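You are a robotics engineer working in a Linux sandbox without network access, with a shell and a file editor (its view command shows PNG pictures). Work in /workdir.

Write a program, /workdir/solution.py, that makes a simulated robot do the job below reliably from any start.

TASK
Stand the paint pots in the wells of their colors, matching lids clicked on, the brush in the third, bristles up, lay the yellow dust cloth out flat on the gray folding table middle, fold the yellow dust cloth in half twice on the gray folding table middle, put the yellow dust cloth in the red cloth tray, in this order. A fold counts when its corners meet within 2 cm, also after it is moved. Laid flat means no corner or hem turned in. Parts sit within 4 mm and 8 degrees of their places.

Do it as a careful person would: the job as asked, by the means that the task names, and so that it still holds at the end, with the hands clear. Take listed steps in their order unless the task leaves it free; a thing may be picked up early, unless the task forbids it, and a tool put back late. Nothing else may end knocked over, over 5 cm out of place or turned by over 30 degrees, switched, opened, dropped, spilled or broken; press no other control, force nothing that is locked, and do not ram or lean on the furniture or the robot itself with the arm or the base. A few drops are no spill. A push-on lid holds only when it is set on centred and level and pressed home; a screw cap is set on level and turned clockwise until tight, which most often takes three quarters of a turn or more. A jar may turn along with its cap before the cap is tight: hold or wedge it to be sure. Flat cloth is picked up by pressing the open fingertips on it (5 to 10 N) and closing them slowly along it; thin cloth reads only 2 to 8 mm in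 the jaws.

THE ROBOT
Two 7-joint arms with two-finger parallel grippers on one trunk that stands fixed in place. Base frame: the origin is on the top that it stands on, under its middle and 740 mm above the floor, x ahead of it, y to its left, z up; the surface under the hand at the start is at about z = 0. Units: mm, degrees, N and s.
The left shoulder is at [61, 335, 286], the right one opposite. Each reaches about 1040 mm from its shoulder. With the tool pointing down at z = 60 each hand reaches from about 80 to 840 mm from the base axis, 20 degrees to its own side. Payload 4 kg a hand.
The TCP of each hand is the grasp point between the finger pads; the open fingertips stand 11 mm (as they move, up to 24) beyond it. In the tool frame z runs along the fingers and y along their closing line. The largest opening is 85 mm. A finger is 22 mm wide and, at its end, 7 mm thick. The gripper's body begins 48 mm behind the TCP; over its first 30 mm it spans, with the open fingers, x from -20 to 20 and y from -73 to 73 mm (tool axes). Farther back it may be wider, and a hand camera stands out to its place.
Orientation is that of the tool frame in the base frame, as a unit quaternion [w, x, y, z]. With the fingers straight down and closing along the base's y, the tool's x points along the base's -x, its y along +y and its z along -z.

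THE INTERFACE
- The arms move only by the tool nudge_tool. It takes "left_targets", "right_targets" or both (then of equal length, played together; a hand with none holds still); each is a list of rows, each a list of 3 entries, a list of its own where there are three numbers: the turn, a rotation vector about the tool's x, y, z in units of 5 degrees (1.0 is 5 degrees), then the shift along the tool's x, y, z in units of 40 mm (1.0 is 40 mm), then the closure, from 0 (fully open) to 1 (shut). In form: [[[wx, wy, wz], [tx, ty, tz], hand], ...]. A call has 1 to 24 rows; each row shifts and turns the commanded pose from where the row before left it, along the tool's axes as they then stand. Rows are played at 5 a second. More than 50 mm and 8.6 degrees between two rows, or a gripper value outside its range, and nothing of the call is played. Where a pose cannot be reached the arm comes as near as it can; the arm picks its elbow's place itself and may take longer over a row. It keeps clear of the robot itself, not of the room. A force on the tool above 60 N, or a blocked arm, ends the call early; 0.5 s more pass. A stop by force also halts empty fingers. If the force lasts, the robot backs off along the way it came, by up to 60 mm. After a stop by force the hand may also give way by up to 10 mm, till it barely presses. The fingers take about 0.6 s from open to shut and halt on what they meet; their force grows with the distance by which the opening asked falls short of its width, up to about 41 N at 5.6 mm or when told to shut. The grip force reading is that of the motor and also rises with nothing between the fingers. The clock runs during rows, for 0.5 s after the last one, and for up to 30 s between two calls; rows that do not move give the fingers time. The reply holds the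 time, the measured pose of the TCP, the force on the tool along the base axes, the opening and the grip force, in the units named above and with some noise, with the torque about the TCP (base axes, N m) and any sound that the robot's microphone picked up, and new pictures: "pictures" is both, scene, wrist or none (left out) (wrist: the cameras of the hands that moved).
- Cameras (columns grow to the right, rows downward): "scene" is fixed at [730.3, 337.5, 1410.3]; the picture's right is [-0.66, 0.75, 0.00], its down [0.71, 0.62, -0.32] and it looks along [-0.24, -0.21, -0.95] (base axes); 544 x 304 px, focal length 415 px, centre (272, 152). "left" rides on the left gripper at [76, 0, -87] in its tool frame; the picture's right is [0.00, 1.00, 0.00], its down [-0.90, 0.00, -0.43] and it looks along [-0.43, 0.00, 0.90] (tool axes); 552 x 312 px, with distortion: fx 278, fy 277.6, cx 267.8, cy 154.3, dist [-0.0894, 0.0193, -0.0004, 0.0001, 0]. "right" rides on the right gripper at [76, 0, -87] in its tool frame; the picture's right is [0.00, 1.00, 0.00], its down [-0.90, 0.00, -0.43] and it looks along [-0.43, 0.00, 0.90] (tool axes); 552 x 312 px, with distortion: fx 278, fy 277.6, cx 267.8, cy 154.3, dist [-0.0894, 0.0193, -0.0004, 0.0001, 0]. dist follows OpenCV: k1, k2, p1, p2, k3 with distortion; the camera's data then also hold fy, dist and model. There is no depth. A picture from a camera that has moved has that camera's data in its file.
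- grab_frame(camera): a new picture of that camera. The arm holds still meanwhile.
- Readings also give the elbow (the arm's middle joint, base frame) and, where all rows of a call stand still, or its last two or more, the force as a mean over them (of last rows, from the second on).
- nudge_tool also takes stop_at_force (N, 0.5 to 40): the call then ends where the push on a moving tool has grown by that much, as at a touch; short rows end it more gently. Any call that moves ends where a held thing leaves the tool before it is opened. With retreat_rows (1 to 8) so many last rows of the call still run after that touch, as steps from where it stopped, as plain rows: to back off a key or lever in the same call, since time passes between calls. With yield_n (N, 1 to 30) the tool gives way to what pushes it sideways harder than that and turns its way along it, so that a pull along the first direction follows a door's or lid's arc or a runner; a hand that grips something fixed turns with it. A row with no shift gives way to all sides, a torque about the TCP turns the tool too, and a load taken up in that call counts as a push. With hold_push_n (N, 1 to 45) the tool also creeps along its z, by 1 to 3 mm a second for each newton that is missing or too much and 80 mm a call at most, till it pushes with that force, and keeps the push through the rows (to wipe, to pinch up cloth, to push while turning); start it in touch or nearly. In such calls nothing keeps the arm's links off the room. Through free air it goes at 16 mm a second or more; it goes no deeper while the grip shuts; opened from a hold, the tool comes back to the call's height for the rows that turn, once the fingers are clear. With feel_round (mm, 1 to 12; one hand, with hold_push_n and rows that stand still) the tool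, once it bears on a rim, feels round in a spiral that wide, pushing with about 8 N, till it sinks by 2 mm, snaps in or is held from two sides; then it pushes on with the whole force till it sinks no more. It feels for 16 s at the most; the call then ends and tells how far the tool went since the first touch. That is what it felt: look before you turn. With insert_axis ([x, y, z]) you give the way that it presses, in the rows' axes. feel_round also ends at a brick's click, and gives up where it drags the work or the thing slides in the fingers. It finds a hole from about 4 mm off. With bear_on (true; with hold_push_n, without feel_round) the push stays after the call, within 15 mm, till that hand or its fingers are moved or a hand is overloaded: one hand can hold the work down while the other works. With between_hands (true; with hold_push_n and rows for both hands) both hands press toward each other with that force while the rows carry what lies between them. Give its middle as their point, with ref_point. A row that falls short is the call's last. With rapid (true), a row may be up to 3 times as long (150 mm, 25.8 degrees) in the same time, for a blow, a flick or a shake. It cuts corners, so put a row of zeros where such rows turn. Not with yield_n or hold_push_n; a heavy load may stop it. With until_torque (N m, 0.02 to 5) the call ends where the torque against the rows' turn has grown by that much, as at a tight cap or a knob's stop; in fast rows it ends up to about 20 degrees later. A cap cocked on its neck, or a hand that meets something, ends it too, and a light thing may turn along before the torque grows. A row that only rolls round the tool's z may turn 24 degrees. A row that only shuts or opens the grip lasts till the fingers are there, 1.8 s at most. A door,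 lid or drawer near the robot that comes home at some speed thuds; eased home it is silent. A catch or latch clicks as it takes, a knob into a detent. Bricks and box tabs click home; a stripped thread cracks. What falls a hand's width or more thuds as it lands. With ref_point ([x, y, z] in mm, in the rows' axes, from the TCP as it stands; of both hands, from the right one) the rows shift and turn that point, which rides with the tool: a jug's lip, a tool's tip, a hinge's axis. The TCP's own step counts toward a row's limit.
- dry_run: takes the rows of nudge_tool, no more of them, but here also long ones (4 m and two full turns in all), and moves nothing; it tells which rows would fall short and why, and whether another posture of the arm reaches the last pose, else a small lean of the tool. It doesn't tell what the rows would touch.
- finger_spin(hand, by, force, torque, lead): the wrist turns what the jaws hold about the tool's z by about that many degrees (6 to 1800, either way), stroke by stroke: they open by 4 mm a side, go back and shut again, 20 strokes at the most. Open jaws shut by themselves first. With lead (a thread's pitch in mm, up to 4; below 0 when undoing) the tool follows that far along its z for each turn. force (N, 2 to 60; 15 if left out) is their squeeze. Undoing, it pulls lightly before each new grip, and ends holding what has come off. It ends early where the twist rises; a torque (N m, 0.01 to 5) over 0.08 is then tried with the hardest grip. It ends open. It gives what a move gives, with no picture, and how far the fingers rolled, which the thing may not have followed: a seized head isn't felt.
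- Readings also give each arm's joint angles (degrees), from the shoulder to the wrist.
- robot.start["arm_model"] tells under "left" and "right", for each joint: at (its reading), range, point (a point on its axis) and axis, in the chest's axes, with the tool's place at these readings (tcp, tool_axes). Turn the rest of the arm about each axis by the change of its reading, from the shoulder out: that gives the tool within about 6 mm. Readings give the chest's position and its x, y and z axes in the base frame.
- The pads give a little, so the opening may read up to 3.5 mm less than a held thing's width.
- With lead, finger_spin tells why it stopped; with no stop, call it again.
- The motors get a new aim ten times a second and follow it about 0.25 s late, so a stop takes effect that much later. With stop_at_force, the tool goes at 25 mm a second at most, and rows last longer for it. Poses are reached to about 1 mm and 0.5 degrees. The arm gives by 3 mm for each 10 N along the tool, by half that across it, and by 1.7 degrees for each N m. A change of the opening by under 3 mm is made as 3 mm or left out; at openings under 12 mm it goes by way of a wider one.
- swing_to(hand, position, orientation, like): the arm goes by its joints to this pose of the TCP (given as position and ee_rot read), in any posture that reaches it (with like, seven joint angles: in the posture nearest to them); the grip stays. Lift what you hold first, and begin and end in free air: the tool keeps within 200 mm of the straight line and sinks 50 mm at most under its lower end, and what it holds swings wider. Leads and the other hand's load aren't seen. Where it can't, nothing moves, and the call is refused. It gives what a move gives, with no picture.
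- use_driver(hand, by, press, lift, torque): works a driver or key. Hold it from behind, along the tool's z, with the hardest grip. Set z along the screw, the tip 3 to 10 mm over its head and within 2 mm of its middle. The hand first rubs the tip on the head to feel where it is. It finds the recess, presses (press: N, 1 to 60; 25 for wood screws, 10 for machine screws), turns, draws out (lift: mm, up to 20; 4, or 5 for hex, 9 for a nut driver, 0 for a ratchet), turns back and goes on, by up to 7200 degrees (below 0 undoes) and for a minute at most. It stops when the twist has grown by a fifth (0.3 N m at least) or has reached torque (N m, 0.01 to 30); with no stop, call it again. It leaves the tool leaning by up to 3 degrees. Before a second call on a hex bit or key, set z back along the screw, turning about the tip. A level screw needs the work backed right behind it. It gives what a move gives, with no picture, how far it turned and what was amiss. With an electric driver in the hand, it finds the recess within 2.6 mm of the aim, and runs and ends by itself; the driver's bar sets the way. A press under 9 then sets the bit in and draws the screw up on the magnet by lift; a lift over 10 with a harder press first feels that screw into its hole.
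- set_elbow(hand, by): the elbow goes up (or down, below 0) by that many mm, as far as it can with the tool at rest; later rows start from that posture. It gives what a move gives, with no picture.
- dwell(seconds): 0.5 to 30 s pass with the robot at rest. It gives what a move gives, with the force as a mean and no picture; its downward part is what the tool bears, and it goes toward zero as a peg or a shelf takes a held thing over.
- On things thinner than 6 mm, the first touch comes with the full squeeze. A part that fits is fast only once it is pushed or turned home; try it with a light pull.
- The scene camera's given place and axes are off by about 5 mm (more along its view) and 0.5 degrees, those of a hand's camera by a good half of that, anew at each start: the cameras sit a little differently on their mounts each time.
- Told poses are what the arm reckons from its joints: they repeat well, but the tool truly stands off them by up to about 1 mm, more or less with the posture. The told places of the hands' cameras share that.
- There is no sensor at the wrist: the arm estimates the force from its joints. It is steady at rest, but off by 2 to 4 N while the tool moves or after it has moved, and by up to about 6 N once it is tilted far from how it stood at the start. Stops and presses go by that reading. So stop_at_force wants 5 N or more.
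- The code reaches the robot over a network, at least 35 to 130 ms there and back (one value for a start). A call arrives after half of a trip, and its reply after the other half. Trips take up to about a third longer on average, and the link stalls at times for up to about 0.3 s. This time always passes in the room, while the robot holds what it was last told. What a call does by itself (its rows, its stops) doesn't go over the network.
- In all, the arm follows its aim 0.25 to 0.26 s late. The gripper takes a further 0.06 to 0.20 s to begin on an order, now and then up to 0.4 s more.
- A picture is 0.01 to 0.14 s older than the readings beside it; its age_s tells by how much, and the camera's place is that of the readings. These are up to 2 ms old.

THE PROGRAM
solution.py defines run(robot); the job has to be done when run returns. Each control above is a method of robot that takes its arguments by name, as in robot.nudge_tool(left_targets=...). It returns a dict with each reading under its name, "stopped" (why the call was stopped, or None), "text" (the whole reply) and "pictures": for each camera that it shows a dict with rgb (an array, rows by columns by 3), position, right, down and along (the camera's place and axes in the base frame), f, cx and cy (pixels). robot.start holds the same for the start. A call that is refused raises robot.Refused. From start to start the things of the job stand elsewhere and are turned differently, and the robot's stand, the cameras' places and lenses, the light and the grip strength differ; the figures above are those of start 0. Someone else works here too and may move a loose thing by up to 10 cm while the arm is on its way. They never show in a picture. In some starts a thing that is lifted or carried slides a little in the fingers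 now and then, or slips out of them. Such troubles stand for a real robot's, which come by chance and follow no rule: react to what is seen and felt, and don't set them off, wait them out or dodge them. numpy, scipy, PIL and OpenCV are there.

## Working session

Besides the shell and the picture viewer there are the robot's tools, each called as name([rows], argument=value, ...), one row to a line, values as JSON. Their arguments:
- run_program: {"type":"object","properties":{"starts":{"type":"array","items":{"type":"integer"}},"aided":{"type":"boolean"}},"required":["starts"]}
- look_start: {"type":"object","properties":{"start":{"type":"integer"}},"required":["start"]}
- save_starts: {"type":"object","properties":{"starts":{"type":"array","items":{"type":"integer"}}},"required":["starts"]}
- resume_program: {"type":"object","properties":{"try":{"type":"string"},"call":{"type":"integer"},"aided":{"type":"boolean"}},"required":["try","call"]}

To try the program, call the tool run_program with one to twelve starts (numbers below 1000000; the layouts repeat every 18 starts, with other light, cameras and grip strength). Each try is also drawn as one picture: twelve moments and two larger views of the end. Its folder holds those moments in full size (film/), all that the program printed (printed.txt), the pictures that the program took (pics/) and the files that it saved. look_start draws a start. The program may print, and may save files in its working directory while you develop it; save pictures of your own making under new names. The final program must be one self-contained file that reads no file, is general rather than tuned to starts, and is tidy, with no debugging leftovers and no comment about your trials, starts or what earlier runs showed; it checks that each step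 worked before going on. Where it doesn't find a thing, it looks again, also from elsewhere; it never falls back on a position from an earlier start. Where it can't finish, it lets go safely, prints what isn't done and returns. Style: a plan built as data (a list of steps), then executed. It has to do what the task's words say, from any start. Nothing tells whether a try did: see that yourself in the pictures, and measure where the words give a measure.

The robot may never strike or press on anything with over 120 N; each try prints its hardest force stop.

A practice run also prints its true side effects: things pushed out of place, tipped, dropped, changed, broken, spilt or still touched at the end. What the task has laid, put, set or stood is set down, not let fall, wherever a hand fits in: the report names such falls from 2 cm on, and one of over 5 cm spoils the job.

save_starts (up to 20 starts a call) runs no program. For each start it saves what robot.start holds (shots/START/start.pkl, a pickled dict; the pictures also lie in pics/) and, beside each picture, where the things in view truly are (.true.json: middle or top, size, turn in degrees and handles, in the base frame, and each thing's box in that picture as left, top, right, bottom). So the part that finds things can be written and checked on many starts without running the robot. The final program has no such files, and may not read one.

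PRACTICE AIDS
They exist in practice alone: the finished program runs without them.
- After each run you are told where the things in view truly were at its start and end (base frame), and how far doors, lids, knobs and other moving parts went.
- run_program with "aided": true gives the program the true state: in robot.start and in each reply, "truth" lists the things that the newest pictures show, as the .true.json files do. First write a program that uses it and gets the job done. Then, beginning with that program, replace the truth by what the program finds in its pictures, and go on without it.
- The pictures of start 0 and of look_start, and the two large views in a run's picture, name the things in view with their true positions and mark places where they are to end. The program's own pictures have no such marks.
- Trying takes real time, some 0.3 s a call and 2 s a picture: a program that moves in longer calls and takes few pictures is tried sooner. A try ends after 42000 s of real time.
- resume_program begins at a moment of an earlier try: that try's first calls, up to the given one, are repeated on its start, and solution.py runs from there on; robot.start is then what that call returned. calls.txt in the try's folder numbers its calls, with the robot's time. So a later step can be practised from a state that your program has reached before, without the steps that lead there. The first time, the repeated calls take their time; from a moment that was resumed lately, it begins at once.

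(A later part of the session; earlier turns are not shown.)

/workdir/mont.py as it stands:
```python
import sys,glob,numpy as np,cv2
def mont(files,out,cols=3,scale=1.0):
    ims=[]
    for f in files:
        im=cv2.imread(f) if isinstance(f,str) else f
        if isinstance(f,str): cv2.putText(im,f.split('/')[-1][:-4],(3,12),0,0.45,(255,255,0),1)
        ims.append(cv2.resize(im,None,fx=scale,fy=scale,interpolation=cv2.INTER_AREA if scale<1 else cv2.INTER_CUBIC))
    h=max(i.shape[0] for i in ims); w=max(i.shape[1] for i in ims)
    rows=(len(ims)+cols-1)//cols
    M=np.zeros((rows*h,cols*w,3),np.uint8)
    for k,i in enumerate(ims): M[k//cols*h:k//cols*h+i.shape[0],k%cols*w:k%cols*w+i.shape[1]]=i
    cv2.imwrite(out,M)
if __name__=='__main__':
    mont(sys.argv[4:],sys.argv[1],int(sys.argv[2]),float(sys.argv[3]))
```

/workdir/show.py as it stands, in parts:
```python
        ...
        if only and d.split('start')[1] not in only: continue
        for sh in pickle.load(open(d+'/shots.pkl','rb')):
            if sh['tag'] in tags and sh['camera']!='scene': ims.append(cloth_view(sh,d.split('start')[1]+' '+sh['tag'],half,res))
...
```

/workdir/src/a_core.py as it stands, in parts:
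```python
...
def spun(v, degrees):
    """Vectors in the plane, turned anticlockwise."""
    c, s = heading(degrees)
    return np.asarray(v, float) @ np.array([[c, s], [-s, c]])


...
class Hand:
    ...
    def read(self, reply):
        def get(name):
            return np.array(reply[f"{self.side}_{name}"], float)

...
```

```bash
cd /workdir && cat src/b_plan.py src/dev.py
```

```text
# ---------------------------------------------------------------- rehearsing a motion

# Balls that cover the hand, in the tool's axes: x, y when shut, y gained for each mm of opening, z, radius.
FINGER_BALLS = np.array([(x, s * y, s * 0.5, z, r) for s in (-1, 1) for x, y, z, r in (
    (-6, 3, -5, 5), (6, 3, -5, 5), (-5, 5, -18, 7), (5, 5, -18, 7), (0, 9, -32, 11), (0, 16, -48, 15))])
PALM_BALLS = np.array([(0, -41, -0.14, -68, 22), (0, 41, 0.14, -68, 22), (0, 0, 0, -75, 28), (0, 0, 0, -115, 44),
                       (0, 0, 0, -160, 46), (0, 0, 0, -210, 46), (0, 0, 0, -260, 48), (0, 0, 0, -310, 54),
                       (78, 0, 0, -97, 33), (45, 0, 0, -120, 30)])
HAND_BALLS = np.vstack([FINGER_BALLS, PALM_BALLS])
COLUMN_HEIGHTS = np.arange(30.0, 300, 50)
BALL_RADII = np.r_[HAND_BALLS[:, 4], [48.0] * 4, [54.0] * 6, [52.0] * len(COLUMN_HEIGHTS)]
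OUTER = slice(0, len(HAND_BALLS))
COARSE = np.r_[4, 10, len(FINGER_BALLS):len(BALL_RADII)]
COARSE_RADII = BALL_RADII[COARSE] + np.r_[18, 18, [0] * (len(COARSE) - 2)]
# The robot's own middle: its foot, the plate on it, the mast and the head.
TRUNK_BALLS = np.array([(0, 0, 15, 54), (45, 0, 98, 36), (0, 0, 98, 40), (-50, 0, 98, 40), (-100, 0, 98, 45)]
                       + [(-0.27 * z, 0, 100 + z, 32) for z in range(40, 800, 45)] + [(-220, 0, 950, 130)], float)


def hand_balls(poses):
    opening = poses[..., 6, None]
    z = HAND_BALLS[:, 3] + (np.arange(len(HAND_BALLS)) < len(FINGER_BALLS)) * tip_reach(opening)
    local = np.stack([HAND_BALLS[:, 0] + 0 * z, HAND_BALLS[:, 1] + HAND_BALLS[:, 2] * opening, z], -1)
    return poses[..., None, :3] + local @ np.swapaxes(axes_of(poses), -1, -2)


def arm_balls(model, poses, points):
    shoulder, elbow, wrist = (points[..., i, None, :] for i in (1, 3, 5))
    column = np.c_[np.tile(model.foot[:2], (len(COLUMN_HEIGHTS), 1)), COLUMN_HEIGHTS]
    return np.concatenate([hand_balls(poses),
                           wrist + (elbow - wrist) * np.linspace(0.2, 0.8, 4)[:, None],
                           elbow + (shoulder - elbow) * np.linspace(0, 0.85, 6)[:, None],
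                           np.broadcast_to(column, poses.shape[:-1] + column.shape)], -2)


def gap_between(a, a_radii, b, b_radii):
    """The least gap between two sets of balls, over all leading axes."""
    square = (a ** 2).sum(-1)[..., :, None] + (b ** 2).sum(-1)[..., None, :] - 2 * a @ np.swapaxes(b, -1, -2)
    return (np.sqrt(np.maximum(square, 0)) - a_radii[:, None] - b_radii).min((-1, -2))


def block(a, b, radius, height):
    """Something that stands on the table: a line in the plane, a radius round it, and its height."""
    return np.array([a[0], a[1], b[0], b[1], radius, height], float)


def plan_gap(xy, blocks):
    """How far each point lies from each block's outline, seen from above."""
    start, line = blocks[:, :2], blocks[:, 2:4] - blocks[:, :2]
    offset = np.asarray(xy)[..., None, :2] - start
    along = np.clip((offset * line).sum(-1) / np.maximum((line ** 2).sum(-1), 1e-9), 0, 1)
    return np.linalg.norm(offset - along[..., None] * line, axis=-1) - blocks[:, 4]


def block_gap(balls, radii, blocks):
    if not len(blocks):
        return np.full(balls.shape[:-2], 1e3)
    blocks = np.array(blocks)
    side, above = plan_gap(balls, blocks), balls[..., 2, None] - blocks[:, 5]
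    gap = np.hypot(np.maximum(side, 0), np.maximum(above, 0)) + np.minimum(np.maximum(side, above), 0)
    return (gap - radii[:, None]).min((-1, -2))


def squeeze(margin, hard, easy):
    """A cost that is nothing with an easy margin, 1 at the hard limit and forbidding beyond it."""
    short = np.maximum(easy - margin, 0) / (easy - hard)
    return np.where(margin < hard, FORBIDDEN * short, short ** 2)


FORBIDDEN = 100.0


class Rehearsal:
    """Ways that one hand might go, each a list of key poses, tried on the arm's model."""

    def __init__(self, hand, ways, blocks, from_here=False, steps=3):
        self.ways = np.array(ways)
        model = hand.model
        share = np.arange(1, steps + 1)[:, None] / steps
        legs = self.ways[:, :-1, None] + np.diff(self.ways, axis=1)[:, :, None] * share
        poses = np.concatenate([self.ways[:, :1], legs.reshape(len(ways), -1, 7)], 1)
        q = np.tile(hand.joints, (len(ways), 1)) if from_here else model.upright(poses[:, 0])
        joints, points, misses = [], [], []
        for i in range(poses.shape[1]):
            q, at, miss = model.follow(q, poses[:, i], 6)
            joints.append(q), points.append(at), misses.append(miss)
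        self.joints = np.degrees(np.stack(joints, 1))
        balls = arm_balls(model, poses, np.stack(points, 1))
        self.balls = balls[:, :, COARSE]
        room = np.minimum(self.joints - model.limits[:, 0], model.limits[:, 1] - self.joints).min(1)
        own = len(BALL_RADII) - len(COLUMN_HEIGHTS) - 1
        self.parts = {
            "reach": squeeze(-np.max(misses, 0), -6.0, -2.0),
            "joints": squeeze(room, np.array([8, 8, 8, 2.5, 8, 3, 7]), np.array([40, 30, 60, 14, 50, 15, 35])).sum(1),
            "trunk": squeeze(gap_between(self.balls, COARSE_RADII, TRUNK_BALLS[:, :3], TRUNK_BALLS[:, 3]).min(1), 8, 35),
            "column": squeeze(gap_between(balls[:, :, OUTER], BALL_RADII[OUTER], balls[:, :, own:],
                                          BALL_RADII[own:]).min(1), 15, 45),
            "things": 3 * squeeze(block_gap(balls[:, :, OUTER], BALL_RADII[OUTER], blocks).min(1), 1.5, 14),
            "table": squeeze((balls[:, :, len(FINGER_BALLS):own, 2] - BALL_RADII[len(FINGER_BALLS):own]).min((1, 2)), 8, 25)}
        self.cost = sum(self.parts.values())

    def clear_of(self, balls):
        return squeeze(gap_between(self.balls, COARSE_RADII, balls, COARSE_RADII).min(1), 12, 50)


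class Body:
    """The robot's controls."""

    def __init__(self, robot):
        self.robot = robot
        self.left, self.right = self.hands = [Hand(side, robot.start) for side in ("left", "right")]
        self.reply = robot.start
        self.heard = ""
        self.blocks = lambda: []

    def other(self, hand):
        return self.right if hand is self.left else self.left

    def take(self, reply):
        self.reply = reply
        self.heard += reply["text"]
        for hand in self.hands:
            hand.read(reply)
        return reply["stopped"]

    @staticmethod
    def row(a, b):
        axes = axes_of(a)
        spin = Rotation.from_matrix(axes.T @ axes_of(b)).as_rotvec(degrees=True) / 5
        return [spin.tolist(), (axes.T @ (b[:3] - a[:3]) / 40).tolist(), float(np.clip(1 - b[6] / FULL_OPEN, 0, 1))]

    def play(self, path, **options):
        """Plays a path; tells why it stopped early, or None."""
        count = len(path.rows[path.hands[0]]) - 1
        for first in range(0, count, 24):
            rows = {hand: path.rows[hand][first:first + 25] for hand in path.hands}
            targets = {hand.side + "_targets": [self.row(a, b) for a, b in zip(poses, poses[1:])]
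                       for hand, poses in rows.items()}
            stopped = self.take(self.robot.nudge_tool(**targets, **options))
            for hand, poses in rows.items():
                hand.aim = poses[-1]
                if stopped or "hold_push_n" in options or rows_between(hand.aim, hand.pose, 1.6, 1.0) > 1:
                    down = axes_of(hand.pose)[:, 2]
                    load = -float(hand.force @ down)
                    hand.aim = moved(hand.pose, opening=hand.aim[6])
                    hand.aim[:3] += down * GIVE * (load if load > 4 and not stopped else 0)
            if stopped:
                return stopped
        return None

    def standing(self, hand):
        """The balls that cover an arm where it is."""
        return arm_balls(hand.model, hand.pose[None], hand.model.forward(hand.joints[None])[2])[0, COARSE]

    def choose(self, hand, ways, extra=0.0, blocks=None, from_here=False, alone=True):
        """The best of the ways for one hand, its cost and its number."""
        trial = Rehearsal(hand, ways, self.blocks() if blocks is None else blocks, from_here)
        cost = trial.cost + extra
        if not alone:
            cost = cost + trial.clear_of(self.standing(self.other(hand)))
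        best = int(np.argmin(cost))
        return trial.ways[best], float(cost[best]), best

    def choose_both(self, ways, extras=(0.0, 0.0), from_here=False, keep=12):
        """The best pair of ways for the left and the right hand, its cost and their numbers."""
        trials = [Rehearsal(hand, some, self.blocks(), from_here) for hand, some in zip(self.hands, ways)]
        costs = [trial.cost + extra for trial, extra in zip(trials, extras)]
        left, right = (np.argsort(cost)[:keep] for cost in costs)
        gaps = gap_between(trials[0].balls[left, None], COARSE_RADII, trials[1].balls[None, right], COARSE_RADII)
        total = costs[0][left, None] + costs[1][right] + 2 * squeeze(gaps.min(2), 10, 45)
        i, j = np.unravel_index(np.argmin(total), total.shape)
        return (trials[0].ways[left[i]], trials[1].ways[right[j]]), float(total[i, j]), (int(left[i]), int(right[j]))

    def swing(self, hand, goal):
        """Goes by the joints to this pose, with the elbow up."""
        x, y, z, w = Rotation.from_matrix(axes_of(goal)).as_quat()
        like = np.degrees(hand.model.upright(goal[None])[0])
        try:
            stopped = self.take(self.robot.swing_to(hand=hand.side, position=goal[:3].tolist(),
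                                                    orientation=[w, x, y, z], like=like.tolist()))
        except self.robot.Refused as refusal:
            return str(refusal)
        hand.aim = moved(hand.pose, opening=hand.aim[6])
        return stopped

    def rest_pose(self, hand):
        return pose((340, 400) if hand is self.left else (300, -250), 260, 0 if hand is self.left else 20)

    def direct(self, goals):
        """The cost of going straight to the goals, and whether that leaves an elbow askew."""
        trials = {hand: Rehearsal(hand, [[hand.aim, goal]], self.blocks(), True, 10) for hand, goal in goals.items()}
        cost = 0.0
        for hand, trial in trials.items():
            other = self.other(hand)
            cost += trial.cost[0] + trial.clear_of(trials[other].balls if other in trials else self.standing(other))[0]
        return cost, [hand for hand, trial in trials.items() if abs(trial.joints[0, -1, 2]) > 22]

    def travel(self, goals):
        """Takes the hands through free air to these poses, each of which lies well above the things."""
        low = [hand for hand in goals if tip_of(hand.aim)[2] < SAFE_HEIGHT - 12 and apart(hand.aim, goals[hand]) > 40]
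        if low:
            self.play(Path(*low).to(*[moved(hand.aim, dz=SAFE_HEIGHT - tip_of(hand.aim)[2]) for hand in low]))
        goals = dict(goals)
        for hand, goal in list(goals.items()):
            other = self.other(hand)
            if other not in goals and Rehearsal(hand, [[hand.aim, goal]], [], True, 10).clear_of(self.standing(other))[0] > 0.1:
                self.travel({other: self.rest_pose(other)}) if apart(other.aim, self.rest_pose(other)) > 20 else None
        cost, askew = self.direct(goals)
        if cost < FORBIDDEN and not askew:
            stopped = self.play(Path(*goals).to(*goals.values()))
        else:
            stopped = self.swing_all(goals)
        if stopped:
            raise Trouble(f"the way is barred: {stopped}")

    def swing_all(self, goals):
        if len(goals) == 2:
            def met(hand):
                return Rehearsal(hand, [[hand.aim, goals[hand]]], [], False, 10).clear_of(self.standing(self.other(hand)))[0]

            order = sorted(goals, key=met)
            if met(order[0]) > 0.1:
                self.swing(order[1], self.rest_pose(order[1]))
            goals = {hand: goals[hand] for hand in order}
        for hand, goal in goals.items():
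            stopped = self.swing(hand, moved(goal, dz=max(0.0, SAFE_HEIGHT + 30 - tip_of(goal)[2])))
            if stopped:
                return stopped
        return self.play(Path(*goals).to(*goals.values()))


SAFE_HEIGHT = 130.0

# ---------------------------------------------------------------- DEV
import pickle, time, os
np.set_printoptions(precision=1, suppress=True, linewidth=200)
_play, _swing = Body.play, Body.swing
START = int(os.getcwd().split('start')[-1].split('_')[0]) if 'start' in os.getcwd().split('/')[-1] else -1
def log(*a):
    with open('log.txt', 'a') as f: print(*a, file=f)
def _state(self, h, want):
    log('    ', h.side[0], ' '.join(f'{v:.1f}' for v in h.pose), '| err', ' '.join(f'{v:.1f}' for v in (h.pose - want)[:4]), '| F', ' '.join(f'{v:.1f}' for v in h.force), '| q', *np.degrees(h.joints).round().astype(int))
def _text(self):
    extra = [l for l in self.reply['text'].split('\n') if not l.startswith(('left', 'right', 'chest', 'clock', 'stopped', 'stops so'))]
    if extra: log('     TEXT', extra)
def _logged(self, path, **o):
    t = time.time(); want = dict(zip(path.hands, path.ends()))
    r = _play(self, path, **o)
    log(f"[{self.reply['clock']:.1f}] rows {len(path.rows[path.hands[0]])-1} real {time.time()-t:.0f} {o or ''} {(r or '')[:110]}")
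    for h in path.hands: _state(self, h, want[h])
    _text(self)
    return r
def _swung(self, hand, goal):
    t = time.time(); r = _swing(self, hand, goal)
    log(f"[{self.reply['clock']:.1f}] SWING real {time.time()-t:.0f} {r or ''}"); _state(self, hand, goal); _text(self)
    return r
Body.play, Body.swing = _logged, _swung
SHOTS = []
def truth(body, camera='scene', tag=''):
    r = body.robot.grab_frame(camera=camera)
    T = {t['name']: t for t in r.get('truth', [])}
    SHOTS.append(dict(tag=tag, camera=camera, pic=r['pictures'][camera], truth=T, opening={h.side: h.opening for h in body.hands}))
    pickle.dump(SHOTS, open('shots.pkl', 'wb'))
    c = T.get('yellow dust cloth')
    if c: log('CLOTH', tag, np.array(c['own_corners']).astype(int).tolist(), 'open', c['lies_open'], 'top', c['top_z'])
    return T
def corners(body, camera='scene', tag=''):
    return np.array(truth(body, camera, tag)['yellow dust cloth']['own_corners'])
```

```bash
cd /workdir && cat src/x1.py
```

```text
def tray_blocks(t):
    c = np.array(t['centre'][:2]); P = c + spun(np.array([[1, 1], [1, -1], [-1, -1], [-1, 1]]) * [110, 95], t['yaw'])
    return [block(P[i], P[i - 1], 3, 30) for i in range(4)]

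def pinch(b, hands, ways, held=False):
    b.travel({h: w[0] for h, w in zip(hands, ways)})
    low = [w[1] for w in ways]
    b.play(Path(*hands).to(*[moved(p, dz=16) for p in low]).to(*[moved(p, dz=1.5) for p in low], rows=2))
    b.play(Path(*hands).wait(4), hold_push_n=7)
    if held:
        b.play(Path(*hands).grip(14, 2).grip(0), hold_push_n=7)
    else:
        p = Path(*hands); w0 = low[0][6]; starts = p.ends()
        for w in np.linspace(w0, 0, 8)[1:]:
            p.to(*[moved(s, dz=tip_reach(w) - tip_reach(w0), opening=w) for s in starts])
        b.play(p.wait(3))

def pinch_options(h, xy, inward, opening=40, devs=(0, -20, 20), leans=(0, -12, 12)):
    out = []
    for dev in devs:
        for yaw in h.yaws(xy, inward + dev + 90):
            for lean in leans:
                low = tip_pose(xy, 1.5, yaw, heading(yaw) * lean, opening)
                out.append(([moved(low, dz=135), low], yaw, (dev / 30) ** 2 + (lean / 15) ** 2))
    return out

def run(robot):
    b = Body(robot); L, R = b.hands; hands = (L, R)
    T = {t['name']: t for t in robot.start['truth']}
    C = np.array(T['yellow dust cloth']['own_corners']); c = np.array(T['yellow dust cloth']['centre'])
    mid = np.array(T['pot holder']['centre'][:2]) - (400, 34)
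    b.blocks = lambda: tray_blocks(T['red cloth tray'])
    V = {0: 0, 12: 1, 10: 2, 5: 3, 9: 0, 13: 1, 17: 2, 8: 3, 30: 4, 28: 5, 27: 4, 23: 5}[START]
    y0 = mid[1] - 40; xh = 88; Lh = 330
    spots = [C[k, :2] + unit(c[:2] - C[k, :2]) * 20 for k in (3, 2)]
    ways, extras = [], []
    for h, k, xy in zip(hands, (3, 2), spots):
        inward = bearing(c[:2] - C[k, :2]); ws, ex = [], []
        for keys, yaw, cost in pinch_options(h, xy, inward):
            fin = yaw + wrap(-135 * h.sign - inward)
            at = lambda x, z, half=121: tip_pose((x, y0 + h.sign * half), z, fin)
            ws.append(keys + [moved(keys[1], dz=130, opening=0), at(200, 360, 100), at(xh, 340), at(xh + 10, 285), at(xh + Lh - 75, 35), at(xh + Lh - 45, 8), at(xh + Lh - 18, 3)]); ex.append(cost)
        ways.append(ws); extras.append(np.array(ex))
    W, cost, idx = b.choose_both(ways, extras); log('COST', cost)
    pinch(b, hands, W, held=V % 2)
    b.play(Path(L, R).through([w[2:5] for w in W]).wait(2).through([w[5:7] for w in W], speed=170).through([w[7:] for w in W], speed=80))
    def release(hands, w=44):
        b.play(Path(*hands).grip(w, 2).up(50, speed=120).up(80))
    def look(tag, at=(230, y0)):
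        b.travel({L: b.rest_pose(L), R: view_pose(np.array(at) + heading(30) * -30, 470, 30)})
        return corners(b, 'right', tag)
    release(hands)
    C = look('flat'); c = C.mean(0)
    # fold 1
    ways, extras = [], []
    u = unit((C[3] + C[2] - C[0] - C[1])[:2]); a = bearing(u); v = across(u)
    for h, k in zip(hands, (3, 2)):
        if V in (0, 1):
            inward = a - 135 * h.sign; xy = C[k, :2] + heading(inward) * 20; inset = np.array([14, 14])
        else:
            inward = a + 180; inset = np.array([16, 18]); xy = C[k, :2] - u * inset[0] - v * h.sign * inset[1]
        ws, ex = [], []
        for keys, yaw, cost in pinch_options(h, xy, inward, devs=(0,), leans=(0,)):
            fin = yaw - (90 * h.sign if V == 1 else 0)
            lean = u * {3: 25, 4: 40, 5: -20}.get(V, 0)
            ws.append(keys + [tip_pose(xy + u * 10, 150, (yaw + fin) / 2), tip_pose(xy - u * 80, 115, fin, lean / 2), tip_pose(xy - u * 150, 10, fin, lean)]); ex.append(cost)
        ways.append(ws); extras.append(np.array(ex))
    W, cost, idx = b.choose_both(ways, extras); log('COST', cost)
    pinch(b, hands, W, held=V % 2)
    b.play(Path(L, R).through([w[2:3] for w in W], speed=120).wait(2))
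    C = corners(b, 'left', 'apex'); truth(b, 'right', 'apex')
    u = unit(across(C[1, :2] - C[0, :2])); v = across(u)
    ends = [C[k, :2] + u * inset[0] - v * h.sign * inset[1] for h, k in zip(hands, (0, 1))]
    p = Path(L, R)
    for dx, z, f in ((85, 115, .5), (15, 40, 1), (0, 8, 1)):
        p.to(*[tip_pose(e + u * dx, z + (0.3 * np.linalg.norm(w[-1][4:6]) if z < 10 else 0), w[-1][3], w[-1][4:6] * f) for e, w in zip(ends, W)], speed=130)
    b.play(p.wait(1)); truth(b, 'left', 'placed')
    release(hands, 36)
    C = look('fold1', (300, y0)); print('V', V, 'fold1', (C[3] - C[0]).round(), (C[2] - C[1]).round())
    # fold 2, one hand, right side over to the left
    h = R
    edge = (C[1, :2] + C[2, :2]) / 2; goal = (C[0, :2] + C[3, :2]) / 2; v = unit(goal - edge); u = -across(v)
    op = 40 if V < 3 else 56; ins = op / 2 - 4
    xy = edge + u * 68 + v * ins; end = goal + u * 68 - v * ins
    ws = []
    for keys, yaw, cost in pinch_options(h, xy, bearing(v), op, devs=(0,), leans=(0,)):
        lean = -v * (25 if V % 2 else 0)
        ws.append(keys + [tip_pose(xy + v * 25, 55, yaw), tip_pose((xy + end) / 2, 105, yaw, lean / 2), tip_pose(end - v * 25, 60, yaw, lean), tip_pose(end, 14 + (V % 2) * 6, yaw, lean)])
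    w, cost, _ = b.choose(h, ws); log('COST', cost)
    pinch(b, [h], [w], held=V % 2)
    b.play(Path(h).through([w[2:4]], speed=130)); truth(b, 'right', 'apex2')
    b.play(Path(h).through([w[4:]], speed=130).wait(1)); truth(b, 'right', 'placed2')
    release([h], op)
    C = look('fold2', (300, y0 + 60)); print('fold2', (C - C[0]).round().tolist())
```

```bash
cd /workdir && sed -i "s#        for sh in pickle.load(open(d+'/shots.pkl','rb')):#        import os\n        if not os.path.exists(d+'/shots.pkl'): continue\n        for sh in pickle.load(open(d+'/shots.pkl','rb')):#" show.py && ls runs && python3 show.py 006 flat,apex,placed,fold1,placed2,fold2 200 1.4 7 12 10 28 30
```

```text
002_start0
003_start0
004_start0
004_start10
004_start12
004_start5
005_start0
005_start1
005_start10
005_start11
005_start12
005_start15
005_start16
005_start3
005_start4
005_start5
005_start6
005_start7
006_start0
006_start10
006_start12
006_start13
006_start17
006_start23
006_start27
006_start28
006_start30
006_start5
006_start8
006_start9
```

View /workdir/v/a.png

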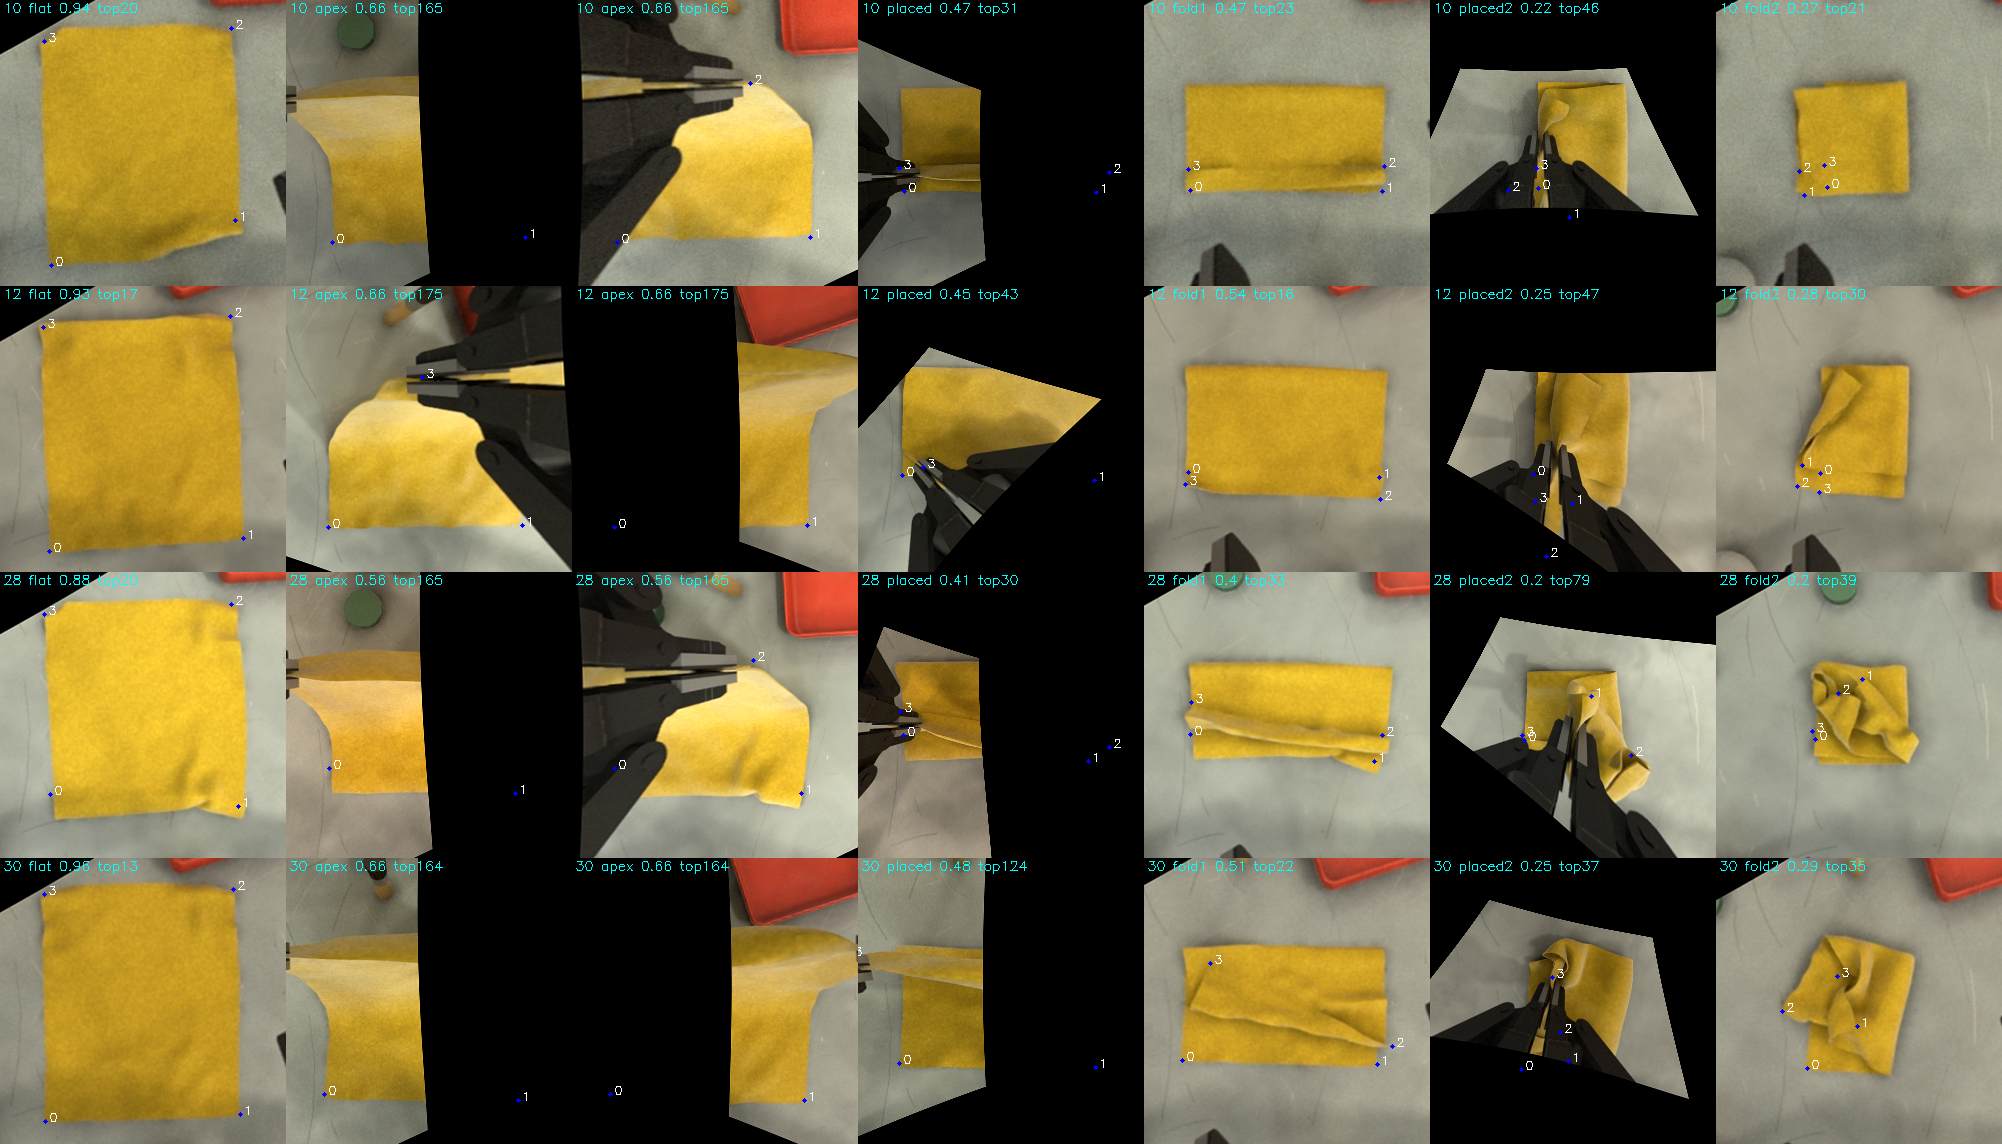

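```bash
cd /workdir && python3 show.py 005 top 150 0.95 4 && python3 - <<'E'
import json,glob,numpy as np
exec(open('src/a_core.py').read())
for s in range(18):
    T={}
    for f in glob.glob(f'shots/{s}/**/*.true.json',recursive=True):
        d=json.load(open(f)); d=d if isinstance(d,list) else d.get('things',d)
        for t in d: T[t['name']]=t
    if s==0: print(T.keys()); print(T['yellow dust cloth'])
    h=T.get('pot holder'); t=T.get('red cloth tray'); c=T.get('yellow dust cloth')
    mid=np.array(h['centre'][:2])-(400,34) if h else None
    P=np.array(t['centre'][:2])+spun(np.array([[1,1],[1,-1]])*[112,97],t['yaw']) if t else None
    print(s,mid.round() if h else None,P.round().tolist() if t else None,np.array(c['own_corners']).round().astype(int).tolist() if c else None)
E
```

```text
dict_keys(['cream paint pot', 'green paint pot', 'stubby touch-up brush', 'cream pot lid', 'green pot lid', 'yellow dust cloth', 'gray folding table middle', 'red cloth tray inside', 'red cloth tray', 'pot holder'])
{'name': 'yellow dust cloth', 'centre': [228.0, 26.0, 18.0], 'corners': [[369.0, -51.0, 1.0], [249.0, 95.0, 9.0], [122.0, 89.0, 7.0], [199.0, -96.0, 16.0]], 'top_z': 61.0, 'own_corners': [[260.0, 78.0, 1.0], [122.0, 89.0, 7.0], [182.0, -81.0, 1.0], [369.0, -51.0, 1.0]], 'lies_open': 0.33}
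0 [200. 100.] [[431.0, -231.0], [378.0, -45.0]] [[260, 78, 1], [122, 89, 7], [182, -81, 1], [369, -51, 1]]
1 [200. 100.] [[346.0, -110.0], [437.0, 61.0]] [[304, 162, 1], [173, 184, 11], [199, -11, 3], [414, 54, 1]]
2 [150. 100.] [[441.0, -226.0], [353.0, -53.0]] [[250, 155, 1], [116, 188, 1], [115, 32, 1], [340, 14, 15]]
3 [250.  50.] [[411.0, -187.0], [421.0, 7.0]] [[340, 35, 1], [207, 53, 1], [223, -98, 2], [419, -72, 36]]
4 [200. 150.] [[493.0, -77.0], [493.0, 117.0]] [[306, 220, 1], [190, 243, 1], [138, 98, 2], [353, 108, 1]]
5 [250.  50.] [[558.0, -252.0], [479.0, -75.0]] [[271, 24, 1], [135, -8, 1], [191, -119, 2], [361, -88, 1]]
6 [200. 150.] [[437.0, -108.0], [478.0, 82.0]] [[252, 144, 1], [121, 141, 23], [195, -2, 9], [375, 55, 3]]
7 [200. 150.] [[500.0, -161.0], [424.0, 18.0]] [[302, 202, 1], [159, 209, 1], [229, 52, 12], [378, 88, 1]]
8 [200. 100.] [[448.0, -187.0], [414.0, 4.0]] [[229, 115, 1], [79, 139, 3], [118, 7, 2], [324, 45, 1]]
9 [150.  50.] [[433.0, -209.0], [443.0, -15.0]] [[252, 67, 1], [127, 72, 1], [93, -15, 1], [295, -97, 1]]
10 [250. 100.] [[475.0, -239.0], [462.0, -45.0]] [[262, 132, 1], [138, 107, 14], [199, -33, 1], [410, 22, 1]]
11 [250. 150.] [[396.0, -68.0], [449.0, 118.0]] [[340, 246, 1], [241, 299, 1], [182, 134, 1], [395, 114, 1]]
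12 [250. 100.] [[510.0, -178.0], [451.0, 7.0]] [[327, 94, 1], [197, 115, 1], [180, -45, 2], [403, -5, 1]]
13 [250.  50.] [[437.0, -246.0], [464.0, -54.0]] [[233, 102, 1], [106, 147, 1], [87, -17, 2], [304, -47, 1]]
14 [200. 100.] [[381.0, -107.0], [495.0, 50.0]] [[286, 146, 1], [184, 219, 14], [129, 52, 12], [291, -36, 1]]
15 [200. 150.] [[402.0, -178.0], [358.0, 11.0]] [[189, 202, 1], [76, 198, 15], [125, 39, 14], [312, 70, 1]]
16 [200. 100.] [[345.0, -163.0], [398.0, 23.0]] [[241, 183, 1], [92, 144, 1], [144, 35, 2], [263, 131, 10]]
17 [250. 100.] [[394.0, -115.0], [476.0, 61.0]] [[274, 103, 1], [154, 156, 1], [104, 18, 3], [307, -66, 1]]
```

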